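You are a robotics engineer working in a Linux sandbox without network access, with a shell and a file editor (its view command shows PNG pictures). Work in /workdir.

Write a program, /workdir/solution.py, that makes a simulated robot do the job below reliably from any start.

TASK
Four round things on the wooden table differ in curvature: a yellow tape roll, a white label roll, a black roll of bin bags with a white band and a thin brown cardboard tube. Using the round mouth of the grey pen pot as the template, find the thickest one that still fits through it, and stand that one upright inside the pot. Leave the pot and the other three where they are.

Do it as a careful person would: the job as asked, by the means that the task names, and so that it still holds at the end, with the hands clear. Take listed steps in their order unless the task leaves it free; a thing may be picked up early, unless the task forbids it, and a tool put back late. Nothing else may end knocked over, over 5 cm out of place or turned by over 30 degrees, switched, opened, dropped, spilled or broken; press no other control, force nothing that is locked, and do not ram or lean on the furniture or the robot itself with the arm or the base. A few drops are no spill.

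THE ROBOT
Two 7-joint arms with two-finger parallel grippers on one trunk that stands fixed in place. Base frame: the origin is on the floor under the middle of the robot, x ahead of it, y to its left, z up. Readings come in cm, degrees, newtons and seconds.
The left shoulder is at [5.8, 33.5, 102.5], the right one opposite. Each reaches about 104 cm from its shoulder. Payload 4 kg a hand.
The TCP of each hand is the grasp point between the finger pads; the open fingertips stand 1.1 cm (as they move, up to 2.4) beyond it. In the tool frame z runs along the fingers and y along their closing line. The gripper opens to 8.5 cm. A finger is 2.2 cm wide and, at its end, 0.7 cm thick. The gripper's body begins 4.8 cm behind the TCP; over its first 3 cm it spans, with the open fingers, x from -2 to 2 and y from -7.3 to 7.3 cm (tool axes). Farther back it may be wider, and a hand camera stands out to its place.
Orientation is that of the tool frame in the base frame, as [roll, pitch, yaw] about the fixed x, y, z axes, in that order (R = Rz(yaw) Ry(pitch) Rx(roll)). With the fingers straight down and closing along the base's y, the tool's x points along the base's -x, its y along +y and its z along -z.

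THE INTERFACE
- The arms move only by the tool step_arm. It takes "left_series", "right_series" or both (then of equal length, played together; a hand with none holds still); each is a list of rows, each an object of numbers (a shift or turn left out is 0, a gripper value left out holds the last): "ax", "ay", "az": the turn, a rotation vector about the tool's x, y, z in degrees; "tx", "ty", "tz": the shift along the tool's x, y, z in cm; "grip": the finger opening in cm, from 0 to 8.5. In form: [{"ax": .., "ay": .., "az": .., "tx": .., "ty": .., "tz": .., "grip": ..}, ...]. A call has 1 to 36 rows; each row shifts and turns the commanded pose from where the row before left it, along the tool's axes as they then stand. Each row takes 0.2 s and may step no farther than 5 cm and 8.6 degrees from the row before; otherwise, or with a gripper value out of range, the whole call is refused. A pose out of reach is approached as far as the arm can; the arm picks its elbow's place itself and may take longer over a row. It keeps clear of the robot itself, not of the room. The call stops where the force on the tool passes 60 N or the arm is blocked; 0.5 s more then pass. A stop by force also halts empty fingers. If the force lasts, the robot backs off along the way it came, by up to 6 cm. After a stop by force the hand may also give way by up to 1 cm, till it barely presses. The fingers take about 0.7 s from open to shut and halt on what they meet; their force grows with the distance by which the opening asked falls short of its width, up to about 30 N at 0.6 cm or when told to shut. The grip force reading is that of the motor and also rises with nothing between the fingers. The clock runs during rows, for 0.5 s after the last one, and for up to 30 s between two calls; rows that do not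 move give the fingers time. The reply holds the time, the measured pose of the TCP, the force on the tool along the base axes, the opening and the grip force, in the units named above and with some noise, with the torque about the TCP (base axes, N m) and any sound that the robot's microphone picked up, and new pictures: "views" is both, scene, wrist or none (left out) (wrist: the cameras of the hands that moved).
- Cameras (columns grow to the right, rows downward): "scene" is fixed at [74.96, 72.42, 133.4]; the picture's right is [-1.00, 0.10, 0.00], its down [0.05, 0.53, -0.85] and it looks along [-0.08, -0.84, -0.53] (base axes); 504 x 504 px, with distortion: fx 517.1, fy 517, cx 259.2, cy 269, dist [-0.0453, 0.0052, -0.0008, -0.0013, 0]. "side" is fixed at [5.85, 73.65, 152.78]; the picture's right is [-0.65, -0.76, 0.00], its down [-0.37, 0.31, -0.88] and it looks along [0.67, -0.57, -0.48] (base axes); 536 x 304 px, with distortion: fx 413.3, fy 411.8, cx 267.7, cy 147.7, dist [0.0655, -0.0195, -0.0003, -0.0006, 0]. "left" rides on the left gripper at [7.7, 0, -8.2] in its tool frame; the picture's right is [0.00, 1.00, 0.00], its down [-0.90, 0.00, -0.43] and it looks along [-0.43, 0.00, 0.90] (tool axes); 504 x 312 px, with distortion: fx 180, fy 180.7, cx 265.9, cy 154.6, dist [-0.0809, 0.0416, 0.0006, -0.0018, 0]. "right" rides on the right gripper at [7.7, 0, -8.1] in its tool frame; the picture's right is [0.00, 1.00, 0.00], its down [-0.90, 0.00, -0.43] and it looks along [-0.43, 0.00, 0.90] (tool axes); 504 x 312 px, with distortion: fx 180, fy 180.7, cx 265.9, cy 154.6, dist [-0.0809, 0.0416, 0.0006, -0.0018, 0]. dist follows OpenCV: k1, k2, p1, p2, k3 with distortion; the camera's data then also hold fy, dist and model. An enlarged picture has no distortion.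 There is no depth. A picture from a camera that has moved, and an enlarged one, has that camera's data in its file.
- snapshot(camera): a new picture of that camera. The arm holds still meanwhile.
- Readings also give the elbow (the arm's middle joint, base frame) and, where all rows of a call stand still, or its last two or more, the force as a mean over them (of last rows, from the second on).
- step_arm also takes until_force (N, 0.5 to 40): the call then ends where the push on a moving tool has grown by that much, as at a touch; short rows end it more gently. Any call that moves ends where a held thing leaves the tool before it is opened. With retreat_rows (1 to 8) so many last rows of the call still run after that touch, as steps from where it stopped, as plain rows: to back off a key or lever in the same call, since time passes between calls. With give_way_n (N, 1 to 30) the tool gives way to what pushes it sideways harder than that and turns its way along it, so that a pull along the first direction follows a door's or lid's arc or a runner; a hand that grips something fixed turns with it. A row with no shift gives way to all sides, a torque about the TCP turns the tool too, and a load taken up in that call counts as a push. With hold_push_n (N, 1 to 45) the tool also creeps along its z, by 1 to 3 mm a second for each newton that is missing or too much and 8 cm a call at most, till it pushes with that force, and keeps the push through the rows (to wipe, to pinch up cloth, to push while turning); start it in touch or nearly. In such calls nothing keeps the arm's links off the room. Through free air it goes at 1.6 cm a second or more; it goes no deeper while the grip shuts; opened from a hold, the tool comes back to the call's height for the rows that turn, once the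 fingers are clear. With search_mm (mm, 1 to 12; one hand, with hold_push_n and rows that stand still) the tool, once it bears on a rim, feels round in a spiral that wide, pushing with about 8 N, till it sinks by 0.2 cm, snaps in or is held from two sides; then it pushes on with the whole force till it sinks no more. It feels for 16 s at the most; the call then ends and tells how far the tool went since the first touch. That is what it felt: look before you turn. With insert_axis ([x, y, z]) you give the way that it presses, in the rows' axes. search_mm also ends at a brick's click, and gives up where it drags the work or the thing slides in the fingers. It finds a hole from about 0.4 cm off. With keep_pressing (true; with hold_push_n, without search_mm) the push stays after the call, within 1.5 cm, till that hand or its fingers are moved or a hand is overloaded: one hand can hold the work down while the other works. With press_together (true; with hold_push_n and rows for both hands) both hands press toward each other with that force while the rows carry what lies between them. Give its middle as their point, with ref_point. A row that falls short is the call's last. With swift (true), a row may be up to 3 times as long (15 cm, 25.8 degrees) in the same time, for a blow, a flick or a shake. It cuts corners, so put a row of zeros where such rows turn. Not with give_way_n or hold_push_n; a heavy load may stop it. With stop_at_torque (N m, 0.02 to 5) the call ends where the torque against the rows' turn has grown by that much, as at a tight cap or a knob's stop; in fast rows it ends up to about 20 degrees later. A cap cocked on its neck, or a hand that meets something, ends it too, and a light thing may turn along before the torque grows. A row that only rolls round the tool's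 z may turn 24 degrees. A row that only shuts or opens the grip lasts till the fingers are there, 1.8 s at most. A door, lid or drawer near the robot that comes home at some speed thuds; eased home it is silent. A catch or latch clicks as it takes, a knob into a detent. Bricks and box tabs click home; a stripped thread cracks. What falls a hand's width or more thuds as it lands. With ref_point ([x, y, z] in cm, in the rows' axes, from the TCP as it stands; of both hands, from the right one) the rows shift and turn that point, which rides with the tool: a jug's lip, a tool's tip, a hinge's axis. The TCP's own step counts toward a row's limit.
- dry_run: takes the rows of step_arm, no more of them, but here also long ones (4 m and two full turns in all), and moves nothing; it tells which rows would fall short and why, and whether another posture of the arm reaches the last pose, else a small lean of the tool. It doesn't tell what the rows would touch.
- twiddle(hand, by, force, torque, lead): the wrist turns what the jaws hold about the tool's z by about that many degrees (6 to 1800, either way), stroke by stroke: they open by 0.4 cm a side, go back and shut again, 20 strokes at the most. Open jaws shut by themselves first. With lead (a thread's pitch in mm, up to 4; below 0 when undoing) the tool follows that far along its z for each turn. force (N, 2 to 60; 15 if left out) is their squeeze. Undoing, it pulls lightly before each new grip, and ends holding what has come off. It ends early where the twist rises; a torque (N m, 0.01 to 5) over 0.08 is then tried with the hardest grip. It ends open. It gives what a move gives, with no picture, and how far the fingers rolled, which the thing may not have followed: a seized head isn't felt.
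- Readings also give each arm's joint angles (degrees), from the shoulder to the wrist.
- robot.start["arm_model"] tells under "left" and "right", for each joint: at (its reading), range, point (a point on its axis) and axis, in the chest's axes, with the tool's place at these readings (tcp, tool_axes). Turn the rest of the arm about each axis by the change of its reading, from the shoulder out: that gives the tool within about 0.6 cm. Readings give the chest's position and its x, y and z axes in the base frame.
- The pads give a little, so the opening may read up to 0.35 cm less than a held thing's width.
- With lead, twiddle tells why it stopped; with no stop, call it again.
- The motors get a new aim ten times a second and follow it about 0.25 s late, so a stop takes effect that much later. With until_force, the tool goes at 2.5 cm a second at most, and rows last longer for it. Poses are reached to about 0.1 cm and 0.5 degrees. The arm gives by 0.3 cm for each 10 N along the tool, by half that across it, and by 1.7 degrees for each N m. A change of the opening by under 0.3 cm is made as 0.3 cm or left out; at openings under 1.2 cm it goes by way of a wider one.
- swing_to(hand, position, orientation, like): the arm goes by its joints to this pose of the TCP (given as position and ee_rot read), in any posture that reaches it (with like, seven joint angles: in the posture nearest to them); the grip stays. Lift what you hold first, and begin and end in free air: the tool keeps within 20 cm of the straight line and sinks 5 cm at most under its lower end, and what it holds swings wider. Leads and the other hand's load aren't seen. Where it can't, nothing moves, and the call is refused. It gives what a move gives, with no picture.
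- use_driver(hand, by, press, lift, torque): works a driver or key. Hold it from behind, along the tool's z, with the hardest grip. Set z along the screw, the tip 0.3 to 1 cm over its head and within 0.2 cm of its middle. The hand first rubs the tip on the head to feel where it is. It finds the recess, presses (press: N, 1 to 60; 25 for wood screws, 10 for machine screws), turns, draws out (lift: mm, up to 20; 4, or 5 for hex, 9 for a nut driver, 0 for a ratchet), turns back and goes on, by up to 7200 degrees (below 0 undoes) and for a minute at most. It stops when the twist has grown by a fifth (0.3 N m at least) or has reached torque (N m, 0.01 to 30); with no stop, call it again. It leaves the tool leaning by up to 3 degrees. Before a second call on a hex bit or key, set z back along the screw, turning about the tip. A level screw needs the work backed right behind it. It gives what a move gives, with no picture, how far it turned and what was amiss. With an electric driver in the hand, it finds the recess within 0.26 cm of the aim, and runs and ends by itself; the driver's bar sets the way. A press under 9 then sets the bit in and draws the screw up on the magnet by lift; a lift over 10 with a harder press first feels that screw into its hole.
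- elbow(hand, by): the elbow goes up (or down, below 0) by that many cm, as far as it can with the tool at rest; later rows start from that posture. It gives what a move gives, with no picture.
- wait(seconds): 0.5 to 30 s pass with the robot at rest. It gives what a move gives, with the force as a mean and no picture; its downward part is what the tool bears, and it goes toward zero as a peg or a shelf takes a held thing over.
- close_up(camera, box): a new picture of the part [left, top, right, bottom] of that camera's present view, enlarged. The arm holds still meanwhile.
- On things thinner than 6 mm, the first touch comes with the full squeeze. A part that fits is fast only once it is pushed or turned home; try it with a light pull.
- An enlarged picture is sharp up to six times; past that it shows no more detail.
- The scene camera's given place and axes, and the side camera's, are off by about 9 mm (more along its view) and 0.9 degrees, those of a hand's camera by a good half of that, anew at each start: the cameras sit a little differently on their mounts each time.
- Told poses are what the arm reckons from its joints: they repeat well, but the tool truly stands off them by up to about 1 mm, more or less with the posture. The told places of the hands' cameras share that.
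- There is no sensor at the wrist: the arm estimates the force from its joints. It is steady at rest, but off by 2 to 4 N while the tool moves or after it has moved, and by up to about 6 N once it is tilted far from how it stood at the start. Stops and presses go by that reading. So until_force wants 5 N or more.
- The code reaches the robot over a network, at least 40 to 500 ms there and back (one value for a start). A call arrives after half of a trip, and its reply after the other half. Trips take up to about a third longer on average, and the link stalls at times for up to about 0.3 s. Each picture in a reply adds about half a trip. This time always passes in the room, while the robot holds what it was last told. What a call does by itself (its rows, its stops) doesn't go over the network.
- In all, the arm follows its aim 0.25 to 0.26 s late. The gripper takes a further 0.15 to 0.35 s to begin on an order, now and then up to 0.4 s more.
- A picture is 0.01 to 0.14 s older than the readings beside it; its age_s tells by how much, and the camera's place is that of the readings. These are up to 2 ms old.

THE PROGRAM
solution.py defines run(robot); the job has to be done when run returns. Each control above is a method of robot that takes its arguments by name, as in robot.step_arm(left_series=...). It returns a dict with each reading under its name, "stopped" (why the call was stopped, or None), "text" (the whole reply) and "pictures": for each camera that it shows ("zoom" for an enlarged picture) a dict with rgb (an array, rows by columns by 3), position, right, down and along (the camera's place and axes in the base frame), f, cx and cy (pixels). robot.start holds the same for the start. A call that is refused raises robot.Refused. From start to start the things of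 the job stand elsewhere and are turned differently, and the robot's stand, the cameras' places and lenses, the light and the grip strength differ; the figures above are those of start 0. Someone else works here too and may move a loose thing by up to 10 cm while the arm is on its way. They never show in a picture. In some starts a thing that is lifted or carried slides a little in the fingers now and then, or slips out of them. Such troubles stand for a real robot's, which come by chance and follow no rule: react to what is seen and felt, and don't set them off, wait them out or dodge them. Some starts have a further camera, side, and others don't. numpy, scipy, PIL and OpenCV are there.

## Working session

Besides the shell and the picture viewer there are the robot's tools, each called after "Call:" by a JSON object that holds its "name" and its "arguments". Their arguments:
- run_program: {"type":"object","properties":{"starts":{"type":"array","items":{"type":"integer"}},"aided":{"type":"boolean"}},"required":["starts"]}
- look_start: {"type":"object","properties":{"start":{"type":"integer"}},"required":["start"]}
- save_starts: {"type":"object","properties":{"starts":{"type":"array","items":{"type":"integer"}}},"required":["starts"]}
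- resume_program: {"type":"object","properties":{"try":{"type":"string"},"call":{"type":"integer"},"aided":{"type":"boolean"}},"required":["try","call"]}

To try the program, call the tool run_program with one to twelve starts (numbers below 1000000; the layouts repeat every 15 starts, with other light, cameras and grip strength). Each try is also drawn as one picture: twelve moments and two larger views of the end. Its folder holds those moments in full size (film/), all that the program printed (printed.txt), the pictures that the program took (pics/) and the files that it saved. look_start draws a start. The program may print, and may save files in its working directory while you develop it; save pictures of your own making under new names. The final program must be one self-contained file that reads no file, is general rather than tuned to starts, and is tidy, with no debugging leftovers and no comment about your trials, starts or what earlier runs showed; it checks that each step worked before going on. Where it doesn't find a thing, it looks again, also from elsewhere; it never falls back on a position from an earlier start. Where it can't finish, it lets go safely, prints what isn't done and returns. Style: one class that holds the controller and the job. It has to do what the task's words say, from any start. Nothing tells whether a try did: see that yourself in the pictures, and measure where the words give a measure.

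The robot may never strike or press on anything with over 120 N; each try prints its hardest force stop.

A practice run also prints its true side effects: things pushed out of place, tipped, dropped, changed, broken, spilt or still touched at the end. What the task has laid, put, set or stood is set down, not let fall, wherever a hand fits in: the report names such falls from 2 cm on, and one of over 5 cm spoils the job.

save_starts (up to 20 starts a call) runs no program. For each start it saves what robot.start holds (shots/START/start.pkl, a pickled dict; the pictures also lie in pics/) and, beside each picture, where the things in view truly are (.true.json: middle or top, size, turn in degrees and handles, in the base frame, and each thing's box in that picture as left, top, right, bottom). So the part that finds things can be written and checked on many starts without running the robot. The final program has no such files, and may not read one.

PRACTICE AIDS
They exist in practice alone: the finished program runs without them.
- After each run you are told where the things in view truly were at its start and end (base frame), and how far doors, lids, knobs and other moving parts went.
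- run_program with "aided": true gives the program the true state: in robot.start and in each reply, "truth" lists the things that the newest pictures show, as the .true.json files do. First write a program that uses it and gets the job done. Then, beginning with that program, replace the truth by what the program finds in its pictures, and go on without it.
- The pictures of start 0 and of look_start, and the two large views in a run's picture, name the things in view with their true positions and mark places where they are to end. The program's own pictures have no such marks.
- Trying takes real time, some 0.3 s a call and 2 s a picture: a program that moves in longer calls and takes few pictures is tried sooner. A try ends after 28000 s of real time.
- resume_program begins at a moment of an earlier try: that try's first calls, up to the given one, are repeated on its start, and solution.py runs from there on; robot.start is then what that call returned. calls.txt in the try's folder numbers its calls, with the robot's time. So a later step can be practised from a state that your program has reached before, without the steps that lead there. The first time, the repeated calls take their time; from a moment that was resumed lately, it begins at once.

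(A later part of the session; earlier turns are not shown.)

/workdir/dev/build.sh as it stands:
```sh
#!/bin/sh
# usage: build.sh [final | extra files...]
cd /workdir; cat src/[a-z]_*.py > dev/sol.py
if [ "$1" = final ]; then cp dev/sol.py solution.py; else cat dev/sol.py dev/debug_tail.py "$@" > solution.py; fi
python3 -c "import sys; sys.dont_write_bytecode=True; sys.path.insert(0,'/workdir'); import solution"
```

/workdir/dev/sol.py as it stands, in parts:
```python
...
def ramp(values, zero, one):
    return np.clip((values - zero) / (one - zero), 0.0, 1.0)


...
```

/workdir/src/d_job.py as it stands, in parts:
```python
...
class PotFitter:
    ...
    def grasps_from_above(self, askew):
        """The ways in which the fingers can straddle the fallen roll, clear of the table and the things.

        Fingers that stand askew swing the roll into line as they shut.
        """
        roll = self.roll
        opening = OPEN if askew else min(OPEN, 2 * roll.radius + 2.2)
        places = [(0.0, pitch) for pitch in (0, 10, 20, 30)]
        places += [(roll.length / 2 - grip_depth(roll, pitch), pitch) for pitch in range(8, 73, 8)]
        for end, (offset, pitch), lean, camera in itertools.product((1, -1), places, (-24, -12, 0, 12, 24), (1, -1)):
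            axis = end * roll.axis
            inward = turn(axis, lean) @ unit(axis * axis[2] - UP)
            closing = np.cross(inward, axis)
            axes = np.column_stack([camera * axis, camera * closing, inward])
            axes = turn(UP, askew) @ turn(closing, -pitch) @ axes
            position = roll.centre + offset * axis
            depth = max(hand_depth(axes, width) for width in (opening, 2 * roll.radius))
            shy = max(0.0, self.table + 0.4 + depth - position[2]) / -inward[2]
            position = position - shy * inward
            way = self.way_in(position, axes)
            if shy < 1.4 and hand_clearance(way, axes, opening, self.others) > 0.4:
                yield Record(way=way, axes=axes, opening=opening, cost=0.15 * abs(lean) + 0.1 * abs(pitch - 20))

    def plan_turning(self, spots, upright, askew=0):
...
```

```bash
cd /workdir && python3 dev/lying.py 014; ls runs | cut -c1-3 | uniq -c; grep -h -m3 -B6 '> turn_roll' runs/010*/dbg.txt | cut -c1-160 | head -20
```

```text
0.12 019_start126 off -6.0 lean 0 endz -0.44 ok [2.56 0.07 5.28]
0.19 019_start216 off 5.5 lean 0 endz -0.53 ok [-4.79 -0.05  3.29]
0.74 017_start200 off -4.3 lean 12 endz -0.96 ok [ 4.32 -0.    1.63]
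0.76 019_start215 off -0.1 lean 12 endz -0.17 ok [-0.04  0.09  1.13]
0.80 019_start218 off -5.6 lean 26 endz -0.83 RuntimeError('the roll slipped out of the fingers')
0.81 017_start200 off -0.1 lean 12 endz -0.34 ok [ 0.17 -0.04  0.94]
0.81 019_start161 off -0.1 lean 12 endz -0.34 ok [ 0.22 -0.06  0.94]
0.81 017_start161 off -0.0 lean 13 endz -0.92 ok [-0.42 -0.01  0.95]
0.88 019_start161 off 0.0 lean 12 endz -0.92 ok [-0.37 -0.01  0.83]
1.23 017_start200 off -5.8 lean 59 endz -0.30 ok [-1.06 -0.15  6.57]
1.29 017_start161 off -0.0 lean 24 endz -0.17 ok [ 0.01 -0.07  1.6 ]
1.30 019_start218 off -4.5 lean 24 endz -0.90 RuntimeError('the roll slipped out of the fingers')
1.30 017_start200 off -0.1 lean 24 endz -0.17 RuntimeError('the roll slipped out of the fingers')
1.35 019_start126 off 4.4 lean 24 endz -0.14 ok [-4.3  0.   1.9]
1.35 019_start218 off -0.0 lean 24 endz -0.17 RuntimeError('the roll slipped out of the fingers')
1.36 017_start196 off -0.0 lean 24 endz -0.17 ok [0.29 0.12 1.34]
1.37 019_start218 off -0.0 lean 24 endz -0.17 ok [-0.44  0.09  1.63]
1.38 019_start219 off 4.6 lean 24 endz -0.14 ok [ 4.15 -0.12  2.12]
1.43 019_start215 off -5.8 lean 14 endz -0.30 ok [ 0.67 -0.1   6.09]
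      1 002
      6 003
      1 004
     12 005
      3 006
     12 007
     12 008
     12 009
     12 010
     12 011
     12 012
     12 013
      1 014
     12 015
      1 016
     12 017
     10 018
     12 019
> confirm <bags [85.6   0.49 78.02] tilt 90.0 head -109> .
< confirm <bags [85.6   0.47 78.01] tilt 90.0 head -109> agree [0.78 0.99 0.75 1.  ] TRUE ([85.7, 0.5, 78.0], 90)
  #104 step_arm right t=149.0 [83.57, -3.55, 79.23] q=[24, 71, 1, 35, 10, 49, 45] F=[0.3, -1.0, 0.0] w=7.23  
> confirm <bags [85.6   0.47 78.01] tilt 90.0 head -109> .
< confirm <bags [85.59  0.45 78.02] tilt 90.0 head -109> agree [0.74 0.98 0.98 0.9 ] TRUE ([85.7, 0.5, 78.0], 90)
  #107 step_arm right t=152.1 [83.56, -3.52, 79.29] q=[24, 71, 0, 35, 10, 50, 45] F=[0.4, -0.6, 0.0] w=5.2  
> turn_roll <plan right worth 1.8 grasp [83.6 -3.5 79.3] z [ 0.44  0.04 -0.9 ] end z [ 0.98 -0.08 -0.17] swivel 0 flip False spot [ 76.32448653 -10.01249878] sk
--
> confirm <bags [85.43 -8.28 78.08] tilt 90.0 head 38> .
< confirm <bags [85.5  -8.34 78.06] tilt 90.0 head 39> agree [0.79 0.95 0.75 0.96] TRUE ([85.4, -8.4, 78.0], 90)
  #74 step_arm right t=100.5 [85.37, -8.25, 78.77] q=[17, 67, -1, 50, 1, 31, 24] F=[1.9, -0.2, 0.5] w=7.4  
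> confirm <bags [85.5  -8.34 78.06] tilt 90.0 head 39> .
< confirm <bags [85.48 -8.37 78.07] tilt 89.9 head 39> agree [0.8  0.98 0.82 1.  ] TRUE ([85.4, -8.4, 78.0], 90)
  #77 step_arm right t=103.8 [85.38, -8.23, 78.84] q=[17, 67, -1, 50, 1, 31, 24] F=[1.9, 0.0, 0.9] w=5.17  
> turn_roll <plan right worth 0.1 grasp [85.4 -8.2 78.9] z [ 0.5   0.17 -0.85] end z [ 0.28  0.45 -0.85] swivel 0 flip False spot [ 84.48319245 -20.41012991] sk
--
> confirm <bags [ 83.85 -20.21  78.09] tilt 90.0 head 78> .
< confirm <bags [ 83.87 -20.28  78.07] tilt 90.0 head 78> agree [0.81 0.77 0.84 0.82] TRUE ([83.8, -20.2, 78.0], 90)
  #106 step_arm right t=147.4 [83.4, -20.16, 79.34] q=[18, 70, 2, 38, 22, 57, 49] F=[1.4, -0.1, 0.9] w=7.4  
> confirm <bags [ 83.87 -20.28  78.07] tilt 90.0 head 78> .
```

```bash
cd /workdir && python3 - <<'E'
p='src/d_job.py'; s=open(p).read()
old="""                yield Record(way=way, axes=axes, opening=opening, cost=0.15 * abs(lean) + 0.1 * abs(pitch - 20))
"""
new="""                cost = 0.15 * abs(lean) + 0.1 * abs(pitch - 20) + 14 * ramp(shy, 0.8, 1.4)
                yield Record(way=way, axes=axes, opening=opening, cost=cost)
"""
assert old in s; s=s.replace(old,new)
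old="itertools.product((1, -1), places, (-24, -12, 0, 12, 24), (1, -1))"
new="itertools.product((1, -1), places, range(-24, 25, 8), (1, -1))"
assert old in s; s=s.replace(old,new)
old="""        Fingers that stand askew swing the roll into line as they shut.
"""
new="""        Fingers that stand askew swing the roll into line as they shut. Where the table keeps them
        shy of the roll's axis, they hold it less surely.
"""
assert old in s; s=s.replace(old,new)
open(p,'w').write(s)
E
cat dev/x_drop.py; dev/build.sh dev/x_drop.py
```

```text
# practice only: let go of the roll once while it is high
_bop=PotFitter.bring_over_pot; _done=[]
def _bop2(self):
    if not _done:
        _done.append(1)
        rng=np.random.default_rng(int(self.robot.start['pictures']['left']['rgb'].sum()))
        pot=self.things['pot']; rim=pot.centre[2]+pot.length/2
        self.lift(rim+RIM_CLEARANCE-foot(self.roll)[2])
        f=rng.uniform(0.0,1.0)
        rows=way_rows([self.pose(self.worker),self.holding_pose(pot.centre,foot(self.roll)[2])],10.0)+[{'tx':0.0} for _ in range(6)]
        k=int(f*(len(rows)-9)); rows[k]['grip']=5.8; rows[k+4]['grip']=0.0
        print('drop at',k,len(rows)-6)
        stop=self.call('step_arm',**{f'{self.worker}_series':rows})['stopped']
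        self.check_hold(stop)
    return _bop(self)
PotFitter.bring_over_pot=_bop2
```

Call:
{"name": "run_program", "arguments": {"starts": [126,161,196,200,214,215,216,218,219,224,225,226], "aided": true}}

```text
start 126: the program ran to its end; ended at 109 s after 77 calls; force stops 0; side effects: none; picture: runs/020_start126/film.png
truly, at the start (base frame, cm): roll of bin bags middle [86.4, 0.5, 84.9], turned -95.0 degrees; pen pot top [85.9, -16.2, 75.8], turned 157.0 degrees; empty roll core middle [66.4, -9.7, 77.0], turned -95.0 degrees
truly, at the end (base frame, cm): roll of bin bags middle [94.2, -8.1, 80.4], turned -92.0 degrees; pen pot top [85.9, -16.2, 75.8], turned 157.0 degrees
The mouth is 7.5 cm wide; the roll of bin bags 5.1, the label roll 8.2, the tape roll 10.7, the cardboard tube 3.1.
The thickest that fits is the roll of bin bags.
drop at 1 8
Setback: the roll slipped out of the fingers.
Setback: neither hand can take the roll where it is.
Not done: nothing is seen standing upright in the pot.

start 161: the program ran to its end; ended at 279 s after 198 calls; force stops 0; side effects: none; picture: runs/020_start161/film.png
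truly, at the start (base frame, cm): roll of bin bags middle [62.1, 5.7, 84.9], turned -93.0 degrees; pen pot top [60.2, -26.3, 75.8], turned -138.0 degrees; pen pot middle [60.2, -26.3, 80.3], turned -138.0 degrees; empty roll core middle [65.6, -11.5, 77.0], turned -96.0 degrees
truly, at the end (base frame, cm): roll of bin bags middle [60.3, -26.4, 85.3], turned -83.0 degrees; pen pot top [60.2, -26.3, 75.8], turned -138.0 degrees; pen pot middle [60.2, -26.3, 80.3], turned -138.0 degrees
The mouth is 7.5 cm wide; the roll of bin bags 5.2, the label roll 8.2, the tape roll 10.8, the cardboard tube 3.0.
The thickest that fits is the roll of bin bags.
drop at 2 8
Setback: the roll slipped out of the fingers.
Done: the roll of bin bags stands upright in the pot.

start 196: the program ran to its end; ended at 115 s after 77 calls; force stops 0; side effects: none; picture: runs/020_start196/film.png
truly, at the start (base frame, cm): roll of bin bags middle [68.8, 31.9, 84.9], turned -42.0 degrees; pen pot top [82.0, -11.3, 75.8], turned 46.0 degrees
truly, at the end (base frame, cm): roll of bin bags middle [92.1, -11.1, 78.0], turned 44.0 degrees; pen pot top [82.0, -11.3, 75.8], turned 46.0 degrees
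The mouth is 7.5 cm wide; the roll of bin bags 5.2, the label roll 8.2, the tape roll 10.7, the cardboard tube 3.0.
The thickest that fits is the roll of bin bags.
drop at 0 8
Setback: the roll slipped out of the fingers.
Setback: neither hand can take the roll where it is.
Not done: nothing is seen standing upright in the pot.

start 200: the program ran to its end; ended at 375 s after 249 calls; force stops 0; side effects: none; picture: runs/020_start200/film.png
truly, at the start (base frame, cm): roll of bin bags middle [93.6, 31.7, 84.9], turned 121.0 degrees; pen pot top [88.5, 13.9, 75.8], turned -128.0 degrees; empty roll core middle [64.7, 5.4, 77.0], turned -85.0 degrees
truly, at the end (base frame, cm): roll of bin bags middle [88.5, 13.8, 85.3], turned -174.0 degrees; pen pot top [88.5, 13.9, 75.8], turned -128.0 degrees
The mouth is 7.5 cm wide; the roll of bin bags 5.1, the label roll 8.2, the tape roll 10.8, the cardboard tube 3.1.
The thickest that fits is the roll of bin bags.
drop at 0 8
Setback: the roll slipped out of the fingers.
Setback: the roll slipped out of the fingers.
Setback: the roll has slid down in the fingers.
Done: the roll of bin bags stands upright in the pot.

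start 214: the program ran to its end; ended at 179 s after 113 calls; force stops 0; side effects: none; picture: runs/020_start214/film.png
truly, at the start (base frame, cm): roll of bin bags middle [74.6, 34.0, 84.9], turned -80.0 degrees; pen pot top [80.3, -12.6, 75.8], turned 96.0 degrees; empty roll core middle [65.1, 1.2, 77.0], turned -87.0 degrees; pen pot middle [80.3, -12.6, 80.3], turned 96.0 degrees
truly, at the end (base frame, cm): roll of bin bags middle [92.6, -3.8, 78.0], turned -69.0 degrees; pen pot top [80.2, -13.7, 75.8], turned 96.0 degrees
The mouth is 7.6 cm wide; the roll of bin bags 5.2, the label roll 8.2, the tape roll 10.8, the cardboard tube 3.0.
The thickest that fits is the roll of bin bags.
Setback: the roll has slid down in the fingers.
drop at 2 8
Setback: the roll slipped out of the fingers.
Setback: neither hand can take the roll where it is.
Not done: nothing is seen standing upright in the pot.

start 215: the program ran to its end; ended at 254 s after 185 calls; force stops 0; side effects: none; picture: runs/020_start215/film.png
truly, at the start (base frame, cm): roll of bin bags middle [93.6, 31.7, 84.9], turned 121.0 degrees; pen pot top [88.5, 14.0, 75.8], turned -128.0 degrees; empty roll core middle [64.7, 5.4, 77.0], turned -85.0 degrees
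truly, at the end (base frame, cm): roll of bin bags middle [88.6, 14.0, 85.3], turned -169.0 degrees; pen pot top [88.5, 14.0, 75.8], turned -128.0 degrees
The mouth is 7.5 cm wide; the roll of bin bags 5.1, the label roll 8.1, the tape roll 10.7, the cardboard tube 3.1.
The thickest that fits is the roll of bin bags.
drop at 0 8
Setback: the roll slipped out of the fingers.
Done: the roll of bin bags stands upright in the pot.

start 216: the program ran to its end; ended at 169 s after 126 calls; force stops 0; side effects: none; picture: runs/020_start216/film.png
truly, at the start (base frame, cm): roll of bin bags middle [86.4, 0.5, 84.9], turned -95.0 degrees; pen pot top [85.9, -16.2, 75.8], turned 157.0 degrees; empty roll core middle [66.4, -9.7, 77.0], turned -95.0 degrees; pen pot middle [85.9, -16.2, 80.3], turned 157.0 degrees
truly, at the end (base frame, cm): roll of bin bags middle [86.0, -16.1, 85.3], turned -92.0 degrees; pen pot top [85.9, -16.2, 75.8], turned 157.0 degrees
The mouth is 7.5 cm wide; the roll of bin bags 5.1, the label roll 8.2, the tape roll 10.7, the cardboard tube 3.1.
The thickest that fits is the roll of bin bags.
drop at 1 8
Setback: the roll slipped out of the fingers.
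Done: the roll of bin bags stands upright in the pot.

start 218: the program ran to its end; ended at 122 s after 105 calls; force stops 0; side effects: none; picture: runs/020_start218/film.png
truly, at the start (base frame, cm): roll of bin bags middle [75.5, 26.8, 84.9], turned 161.0 degrees; pen pot top [85.3, -26.4, 75.8], turned 165.0 degrees; empty roll core middle [68.1, -6.0, 77.0], turned -93.0 degrees
truly, at the end (base frame, cm): roll of bin bags middle [85.9, -27.1, 85.3], turned 138.0 degrees; pen pot top [85.3, -26.4, 75.8], turned 165.0 degrees
The mouth is 7.5 cm wide; the roll of bin bags 5.1, the label roll 8.2, the tape roll 10.8, the cardboard tube 3.0.
The thickest that fits is the roll of bin bags.
drop at 3 8
Done: the roll of bin bags stands upright in the pot.

start 219: the program ran to its end; ended at 217 s after 184 calls; force stops 0; side effects: none; picture: runs/020_start219/film.png
truly, at the start (base frame, cm): roll of bin bags middle [91.1, -9.7, 84.9], turned 178.0 degrees; pen pot top [69.2, -10.4, 75.8], turned -166.0 degrees; empty roll core middle [71.2, -0.2, 77.0], turned -94.0 degrees; pen pot middle [69.2, -10.4, 80.3], turned -166.0 degrees
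truly, at the end (base frame, cm): roll of bin bags middle [67.8, -9.7, 85.3], turned -164.0 degrees; pen pot top [67.7, -9.6, 75.8], turned -174.0 degrees
The mouth is 7.7 cm wide; the roll of bin bags 5.1, the label roll 8.2, the tape roll 10.8, the cardboard tube 3.1.
The thickest that fits is the roll of bin bags.
Setback: the roll has slid down in the fingers.
drop at 2 8
Setback: the roll slipped out of the fingers.
Setback: the roll has slid down in the fingers.
Done: the roll of bin bags stands upright in the pot.

start 224: the program ran to its end; ended at 265 s after 152 calls; force stops 0; side effects: none; picture: runs/020_start224/film.png
truly, at the start (base frame, cm): roll of bin bags middle [76.6, -15.8, 84.9], turned 114.0 degrees; pen pot top [70.3, -28.8, 75.8], turned 48.0 degrees; pen pot middle [70.3, -28.8, 80.3], turned 48.0 degrees; empty roll core middle [63.0, -1.7, 77.0], turned -91.0 degrees
truly, at the end (base frame, cm): roll of bin bags middle [70.1, -28.9, 85.3], turned 93.0 degrees; pen pot top [70.1, -29.1, 75.8], turned 48.0 degrees
The mouth is 7.5 cm wide; the roll of bin bags 5.2, the label roll 8.2, the tape roll 10.8, the cardboard tube 3.1.
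The thickest that fits is the roll of bin bags.
drop at 0 8
Setback: the roll slipped out of the fingers.
Done: the roll of bin bags stands upright in the pot.

start 225: the program ran to its end; ended at 116 s after 78 calls; force stops 0; side effects: none; picture: runs/020_start225/film.png
truly, at the start (base frame, cm): roll of bin bags middle [97.1, -4.0, 84.9], turned 26.0 degrees; pen pot top [91.7, 16.6, 75.8], turned 88.0 degrees; empty roll core middle [70.5, 5.1, 77.0], turned -88.0 degrees
truly, at the end (base frame, cm): roll of bin bags middle [99.2, 4.9, 78.0], turned 79.0 degrees; pen pot top [91.7, 16.6, 75.8], turned 88.0 degrees
The mouth is 7.6 cm wide; the roll of bin bags 5.1, the label roll 8.2, the tape roll 10.8, the cardboard tube 3.1.
The thickest that fits is the roll of bin bags.
drop at 0 8
Setback: the roll slipped out of the fingers.
Setback: neither hand can take the roll where it is.
Not done: nothing is seen standing upright in the pot.

start 226: the program ran to its end; ended at 102 s after 77 calls; force stops 0; side effects: none; picture: runs/020_start226/film.png
truly, at the start (base frame, cm): roll of bin bags middle [68.8, 31.9, 84.9], turned -42.0 degrees; pen pot top [82.0, -11.3, 75.8], turned 46.0 degrees; empty roll core middle [70.2, 4.0, 77.0], turned -88.0 degrees; pen pot middle [82.0, -11.3, 80.3], turned 46.0 degrees
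truly, at the end (base frame, cm): roll of bin bags middle [91.5, -10.9, 78.0], turned -141.0 degrees; pen pot top [81.8, -11.9, 75.8], turned 46.0 degrees
The mouth is 7.6 cm wide; the roll of bin bags 5.3, the label roll 8.2, the tape roll 10.8, the cardboard tube 3.1.
The thickest that fits is the roll of bin bags.
drop at 0 8
Setback: the roll slipped out of the fingers.
Setback: neither hand can take the roll where it is.
Not done: nothing is seen standing upright in the pot.
```

```bash
cd /workdir && cat dev/debug_tail.py | tail -30; ls dev; for r in 126 196 214 225 226; do grep -E "^< confirm_roll|plan_righting" runs/020_start$r/dbg.txt | tail -3 | cut -c1-160; done
```

```text
        if r is not None or extra or name.startswith('confirm'): _DBG.append(f"< {name} {_fmt(r)} {extra}")
        return r
    setattr(PotFitter,name,g)
for _n in 'survey confirm confirm_roll watch_held find_roll review plan_carry plan_righting grasp carry bring_over_pot lower set_on_table turn_roll put_down withdraw lift'.split():
    if hasattr(PotFitter,_n): _wrap(_n)
_AG=[]; _agree=agreement
def agreement(*a):
    _AG.append(_agree(*a)); return _AG[-1]
_call=PotFitter.call
def _c(self,control,**a):
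    try: r=_call(self,control,**a)
    except Exception as e:
        _DBG.append(f"! {control} {e!r}"); raise
    rr=dict(r); rr['pictures']={c:{**p,'rgb':cv2.imencode('.jpg',p['rgb'],[cv2.IMWRITE_JPEG_QUALITY,97,cv2.IMWRITE_JPEG_SAMPLING_FACTOR,0x111111])[1]} for c,p in r.get('pictures',{}).items()}
    _LOG.append((control,rr))
    for t in r.get('truth') or []:
        if 'centre' in t and t['name'] in ('roll of bin bags','pen pot','empty roll core','packing tape roll','label roll'): _TRUTH[t['name']]=(t['centre'],t['tilt'])
    if control not in('snapshot','close_up','dry_run'):
        h=a.get('hand') or ('left' if 'left_series' in a else 'right' if 'right_series' in a else self.worker or 'left')
        _DBG.append(f"  #{len(_LOG)-1} {control} {h} t={r['t']} {r[h+'_position']} q={np.round(r[h+'_joint angles']).astype(int).tolist()} F={r[h+'_contact_force']} w={r[h+'_width']} {(r['stopped'] or '')[:75]} {[l for l in r['text'].splitlines() if 'sound' in l or 'thud' in l or 'heard' in l] or ''}")
    return r
PotFitter.call=_c
_run=run
def run(robot):
    _LOG.append(('start',{k:v for k,v in robot.start.items() if k!='pictures'}))
    try: (globals().get('_custom') or _run)(robot)
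    except Exception:
        _DBG.append(_tb.format_exc()); print(_tb.format_exc()[-600:])
    finally:
        _pk.dump(_LOG,open('log.pkl','wb')); open('dbg.txt','w').write('\n'.join(_DBG)+'\n')
aided1.py
aided2.py
build.sh
data.py
debug_tail.py
draw.py
falses.py
logv.py
lying.py
m_left.png
m_right.png
m_scenea.png
m_sceneb.png
m_side.png
mont.py
moved.py
sol.py
stats.py
t.png
t2.png
t_cal.py
t_cover.py
t_far.py
t_held.py
t_others.py
t_own.py
t_plan.py
t_right.py
t_spot.py
t_vis.py
tile.py
x_aim.py
x_drop.py
x_move.py
x_rim.py
< confirm_roll <bags [86.49  0.62 84.82] tilt 0.1 head -59> agree [0.87 0.88] TRUE ([86.4, 0.5, 84.9], 0)
< confirm_roll <bags [94.35 -7.94 80.2 ] tilt 74.2 head -0> agree [0.3  0.88] TRUE ([94.2, -8.1, 80.4], 74)
> plan_righting 
< confirm_roll <bags [68.89 31.74 84.89] tilt 0.1 head 24> agree [0.84 0.86] TRUE ([68.8, 31.9, 84.9], 0)
< confirm_roll <bags [ 91.97 -10.97  78.06] tilt 90.0 head 133> agree [0.73 0.72] TRUE ([92.1, -11.1, 78.0], 90)
> plan_righting 
< confirm_roll <bags [74.57 33.88 84.9 ] tilt 0.0 head 90> agree [0.86 0.86] TRUE ([74.6, 33.9, 84.9], 0)
< confirm_roll <bags [92.65 -3.82 77.98] tilt 90.0 head 21> agree [0.76 0.79] TRUE ([92.6, -3.8, 78.0], 90)
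> plan_righting 
< confirm_roll <bags [97.01 -3.94 84.89] tilt 0.0 head 121> agree [0.88 0.88] TRUE ([97.1, -4.0, 84.9], 0)
< confirm_roll <bags [99.4   5.01 77.93] tilt 89.9 head 170> agree [0.76 0.76] TRUE ([99.2, 4.9, 78.0], 90)
> plan_righting 
< confirm_roll <bags [68.86 31.91 84.81] tilt 0.0 head 61> agree [0.86 0.86] TRUE ([68.8, 31.9, 84.9], 0)
< confirm_roll <bags [ 91.68 -10.9   77.96] tilt 90.0 head 129> agree [0.7  0.72] TRUE ([91.5, -10.9, 78.0], 90)
> plan_righting 
```

```bash
cd /workdir && python3 - <<'E'
import cv2,numpy as np
ims=[]
for r in (126,196,214,225,226):
    im=cv2.imread(f'runs/020_start{r}/film.png')[600:,640:]
    cv2.putText(im,str(r),(10,30),0,1,(255,255,255),2); ims.append(im)
ims.append(ims[0]*0)
cv2.imwrite('dev/t.png',np.vstack([np.hstack(ims[i:i+2]) for i in (0,2,4)]))
E
```

```text
(no output)
```

View /workdir/dev/t.png

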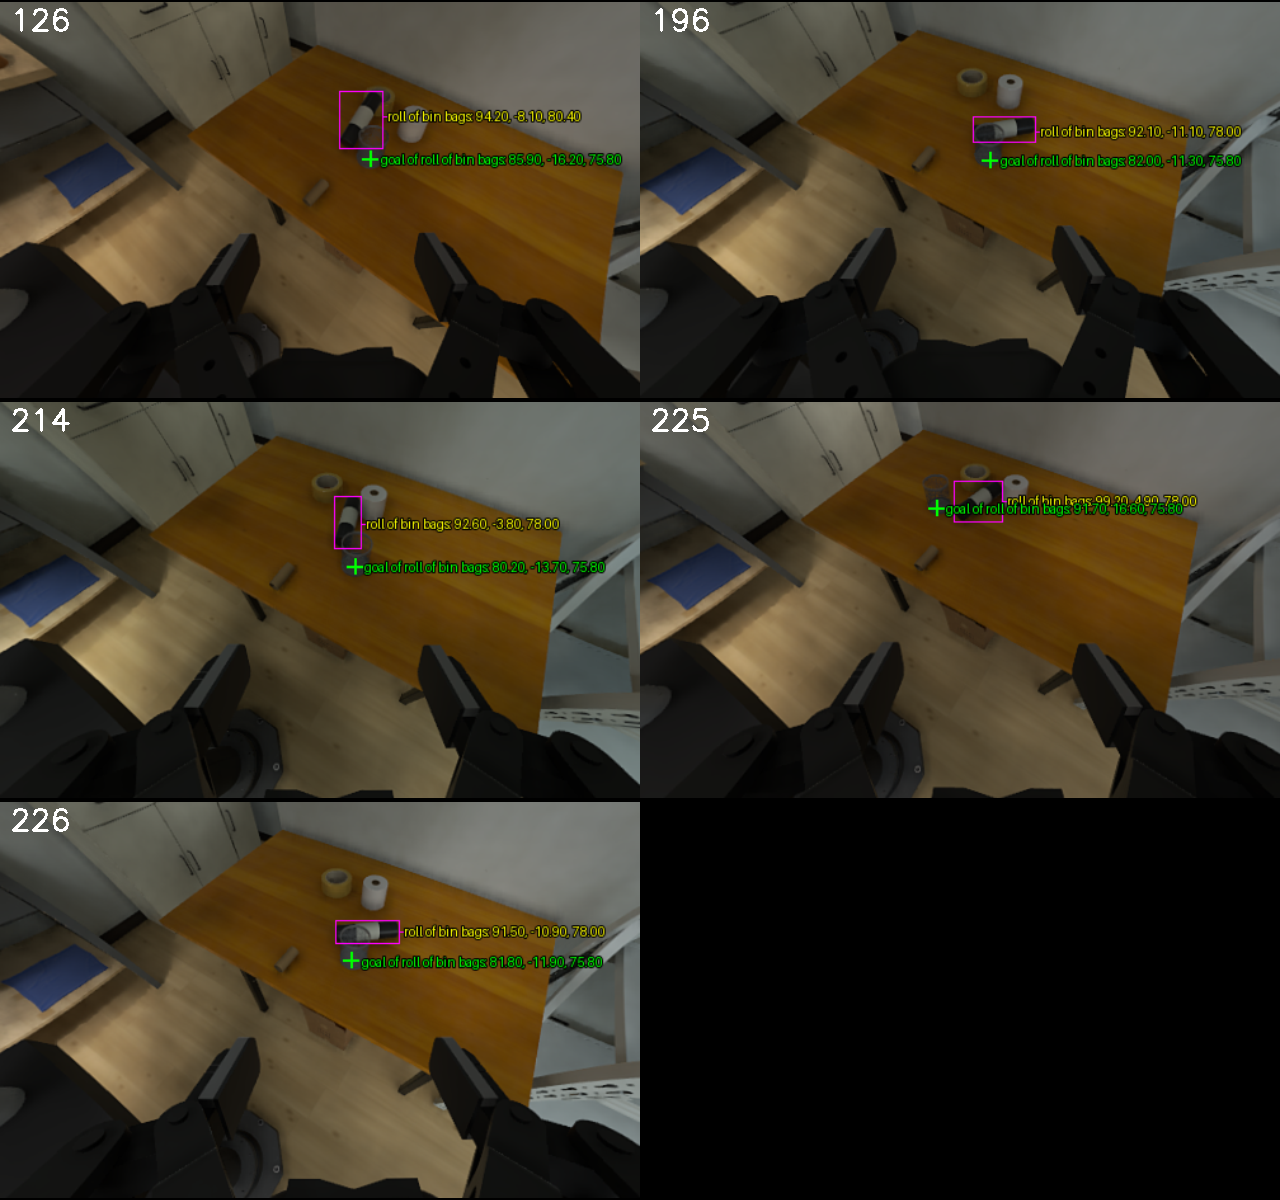

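```bash
cd /workdir && head -20 dev/debug_tail.py | cut -c1-250; cat dev/t_right.py; cat dev/t_far.py
```

```text
# ---- development instrumentation
import pickle as _pk, traceback as _tb, time as _tm
_LOG=[]; _DBG=[]; _TRUTH={}
def _fmt(x):
    if isinstance(x,Record) and hasattr(x,'centre'): return f"<{x.kind} {x.centre.round(2)} tilt {tilt(x):.1f} head {bearing(x.axis):.0f}>"
    if isinstance(x,Record) and hasattr(x,'worth'): return f"<plan {x.hand} worth {x.worth:.1f} grasp {x.positions[2].round(1)} z {x.axes[2][:,2].round(2)} end z {x.axes[-1][:,2].round(2)} swivel {x.swivel} flip {x.flip} spot {x.spot} skew {getattr(x
    if isinstance(x,(bool,np.bool_,str,float,int)) or x is None: return str(x)
    if isinstance(x,np.ndarray) and x.size<4: return str(x.round(2))
    return '.'
def _wrap(name):
    f=getattr(PotFitter,name)
    def g(self,*a,**k):
        _DBG.append(f"> {name} {' '.join(_fmt(x) for x in a)}")
        try: r=f(self,*a,**k)
        except Exception as e:
            _DBG.append(f"! {name} {e!r}"); raise
        extra=''
        if name.startswith('confirm'): extra=f"agree {np.round(_AG[-4:],2)} TRUE {_TRUTH.get({'bags':'roll of bin bags','pot':'pen pot'}.get(a[0].kind))}"; _AG.clear()
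import os; os.environ['OMP_NUM_THREADS']='1'; os.environ['OPENBLAS_NUM_THREADS']='1'
from t_plan import *
from multiprocessing import Pool
def one(k):
    i=k%15; rng=np.random.default_rng(k); j=job_for(i); p=j.plan_carry(); end=j.route(p.hand,j.roll.centre,None).spots[-1]
    while 1:
        d=direction(rng.uniform(0,360)); c=at_height(end,78.0)+d*rng.uniform(8,15)+np.cross(d,UP)*rng.normal(0,4)
        pts=c+np.linspace(-9,9,9)[:,None]*d; g,e=room_round(pts[:,:2],j.others,j.table_corners)
        if g.min()>2.7 and e[4]>2: break
    j.things['bags']=changed(j.roll,centre=c,axis=d); out=''; t=time.time(); info=''
    for n in range(3):
        p=j.plan_righting()
        if p is None: out+='N'; break
        T=p.axes[-3]@p.axes[2].T; r=j.roll
        j.things['bags']=r=changed(r,axis=T@r.axis,centre=p.positions[-3]+T@(r.centre-p.positions[2]))
        info+=' [%s %.0f %s %.0f]'%(p.hand,p.worth,r.centre[:2],bearing(r.axis))
        if tilt(r)<5: out+='R' if j.plan_carry() else 'R-'; break
        out+='s'
    return i,out,c[:2].round(),round(float(bearing(d))),'gap %.1f'%(g.min()-2.6),info,round(time.time()-t,1)
if __name__=='__main__':
    R=Pool(int(os.cpu_count())).map(one,range(int(sys.argv[1])))
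    from collections import Counter
    for r in R:
        if r[1] not in('R',): print(*r)
    print(Counter(r[1] for r in R), np.mean([r[-1] for r in R]))
import os; os.environ['OMP_NUM_THREADS']='1'; os.environ['OPENBLAS_NUM_THREADS']='1'
import sys,re; mode=sys.argv[1:]; sys.argv=['x']
from logv import *
from multiprocessing import Pool
def job(run):
    log=load(run); j=PotFitter(Record(start=log[0][1])); vars(j).update(state(run)); j.chosen='bags'; j.failed=[]
    for l in open(f'/workdir/runs/{run}/dbg.txt'):
        m=re.match(r'< confirm\w* <(\w+) \[(.*?)\] tilt (\S+) head (\S+)>',l)
        if m: j.things[m[1]]=changed(j.things[m[1]],centre=np.array(m[2].split(),float),axis=direction(float(m[4]),90-float(m[3])))
    return j
RUNS='017_start126 017_start165 017_start197 011_start126 011_start162 011_start165'.split()
def one(run):
    j=job(run); roll=j.roll; out=[]
    for end,pitch,lean,askew,camera in itertools.product((1,-1),range(0,81,8),range(-48,49,12),(-42,-28,-14,0,14,28,42),(1,-1)):
      for depth in (grip_depth(roll,pitch),2.0):
        opening=OPEN if askew else 2*roll.radius+2.2
        axis=end*roll.axis; inward=turn(axis,lean)@unit(axis*axis[2]-UP); closing=np.cross(inward,axis)
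        axes=turn(UP,askew)@turn(closing,-pitch)@np.column_stack([camera*axis,camera*closing,inward])
        if axes[0,2]<0: continue
        position=roll.centre+(roll.length/2-depth)*axis
        d=max(hand_depth(axes,w) for w in (opening,2*roll.radius)); shy=max(0,j.table+0.4+d-position[2])/-inward[2]
        if shy>1.4: continue
        position=position-shy*inward; way=j.way_in(position,axes)
        m=max((float(j.merit(h,way,np.array([axes]*3),s,f)),h,s,f) for h,s,f in itertools.product(SIDE,(-25,0,25,50),(False,True)))
        if m[0]<=0: continue
        gap=hand_clearance(way,axes,opening,j.others)
        if gap>0.4: out.append((end,pitch,lean,askew,camera,round(depth,1),round(shy,1),round(gap,1),round(m[0]),*m[1:]))
    return run,{k:b.centre[:2].round() for k,b in j.things.items()},[tuple(x.item() if hasattr(x,'item') else x for x in o) for o in out]
def two(run):
    j=job(run); p=j.plan_righting()
    return run,p and (p.hand,p.worth,p.spot)
if __name__=='__main__':
  if mode: print(*Pool(6).map(two,RUNS),sep='\n')
  else:
    for run,t,out in Pool(6).map(one,RUNS):
        print(run,t,len(out))
        for o in sorted(out,key=lambda o:(abs(o[3]),abs(o[2])))[:6]: print('   ',o)
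```

```bash
cd /workdir/dev && sed -i "s/^RUNS=.*/RUNS=os.environ.get('RUNS','020_start126 020_start196 020_start214 020_start225 020_start226 019_start214').split()/" t_far.py && nproc && echo new && python3 t_far.py two && cp sol.py /tmp/sol_new.py && sed -i 's/ + 14 \* ramp(shy, 0.8, 1.4)//; s/range(-24, 25, 8)/(-24,-12,0,12,24)/' sol.py && echo old && python3 t_far.py two; cp /tmp/sol_new.py sol.py; time python3 t_far.py
```

```text
2
new
('020_start126', None)
('020_start196', None)
('020_start214', None)
('020_start225', None)
('020_start226', None)
('019_start214', None)
old
('020_start126', None)
('020_start196', None)
('020_start214', None)
('020_start225', None)
('020_start226', None)
('019_start214', None)
020_start126 {'bags': array([94., -8.]), 'labels': array([103., -22.]), 'pot': array([ 86., -16.]), 'tape': array([109.,  -7.]), 'tube': array([ 67., -10.])} 24
    (-1, 24, 36, 0, 1, 4.8, 1.1, 0.7, 19, 'left', -25, True)
    (-1, 24, 36, 0, -1, 4.8, 1.1, 0.7, 19, 'left', -25, False)
    (-1, 32, 36, 0, 1, 4.0, 1.4, 0.7, 11, 'left', -25, True)
    (-1, 32, 36, 0, -1, 4.0, 1.4, 0.7, 11, 'left', -25, True)
    (-1, 32, 24, -28, 1, 4.0, 0.5, 0.4, 7, 'left', 25, False)
    (-1, 32, 24, -28, 1, 2.0, 1.1, 0.7, 19, 'left', 0, True)
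020_start196 {'bags': array([ 92., -11.]), 'labels': array([107.,  -5.]), 'pot': array([ 82., -11.]), 'tape': array([107.,  10.]), 'tube': array([70.,  4.])} 0
020_start214 {'bags': array([93., -4.]), 'labels': array([103.,  -7.]), 'pot': array([ 80., -14.]), 'tape': array([103.,  11.]), 'tube': array([65.,  1.])} 0
020_start225 {'bags': array([99.,  5.]), 'labels': array([108.,  -4.]), 'pot': array([92., 17.]), 'tape': array([107.,  11.]), 'tube': array([70.,  5.])} 63
    (1, 56, -24, 0, -1, 3.5, 1.4, 0.6, 22, 'left', 50, True)
    (1, 56, -24, 0, -1, 2.0, 1.4, 0.6, 22, 'left', 50, True)
    (1, 56, 0, 14, -1, 2.0, 0.0, 0.4, 22, 'left', 50, True)
    (1, 64, 0, 14, -1, 2.0, 0.0, 0.4, 22, 'left', 50, True)
    (1, 72, 0, 14, -1, 2.0, 0.9, 0.4, 22, 'left', 50, True)
    (1, 48, -12, 14, 1, 2.0, 0.7, 0.6, 7, 'left', 0, True)
020_start226 {'bags': array([ 92., -11.]), 'labels': array([108.,  -5.]), 'pot': array([ 82., -12.]), 'tape': array([107.,  10.]), 'tube': array([70.,  4.])} 16
    (1, 56, 24, 0, -1, 2.0, 1.3, 0.9, 4, 'left', 0, True)
    (1, 40, -12, -14, 1, 2.0, 0.7, 0.4, 10, 'left', 50, True)
    (1, 40, -12, -14, -1, 2.0, 0.7, 0.4, 10, 'left', 50, True)
    (1, 48, -12, -14, 1, 2.0, 0.7, 0.4, 18, 'left', 0, True)
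    (1, 48, -12, -14, -1, 2.0, 0.7, 0.4, 18, 'left', 0, True)
    (1, 56, -12, -14, -1, 2.0, 0.5, 0.5, 22, 'left', 0, True)
019_start214 {'bags': array([ 90., -14.]), 'labels': array([103.,  -7.]), 'pot': array([ 80., -14.]), 'tape': array([102.,   8.]), 'tube': array([65.,  1.])} 0
real	0m17.213s
user	0m31.090s
sys	0m0.121s
```

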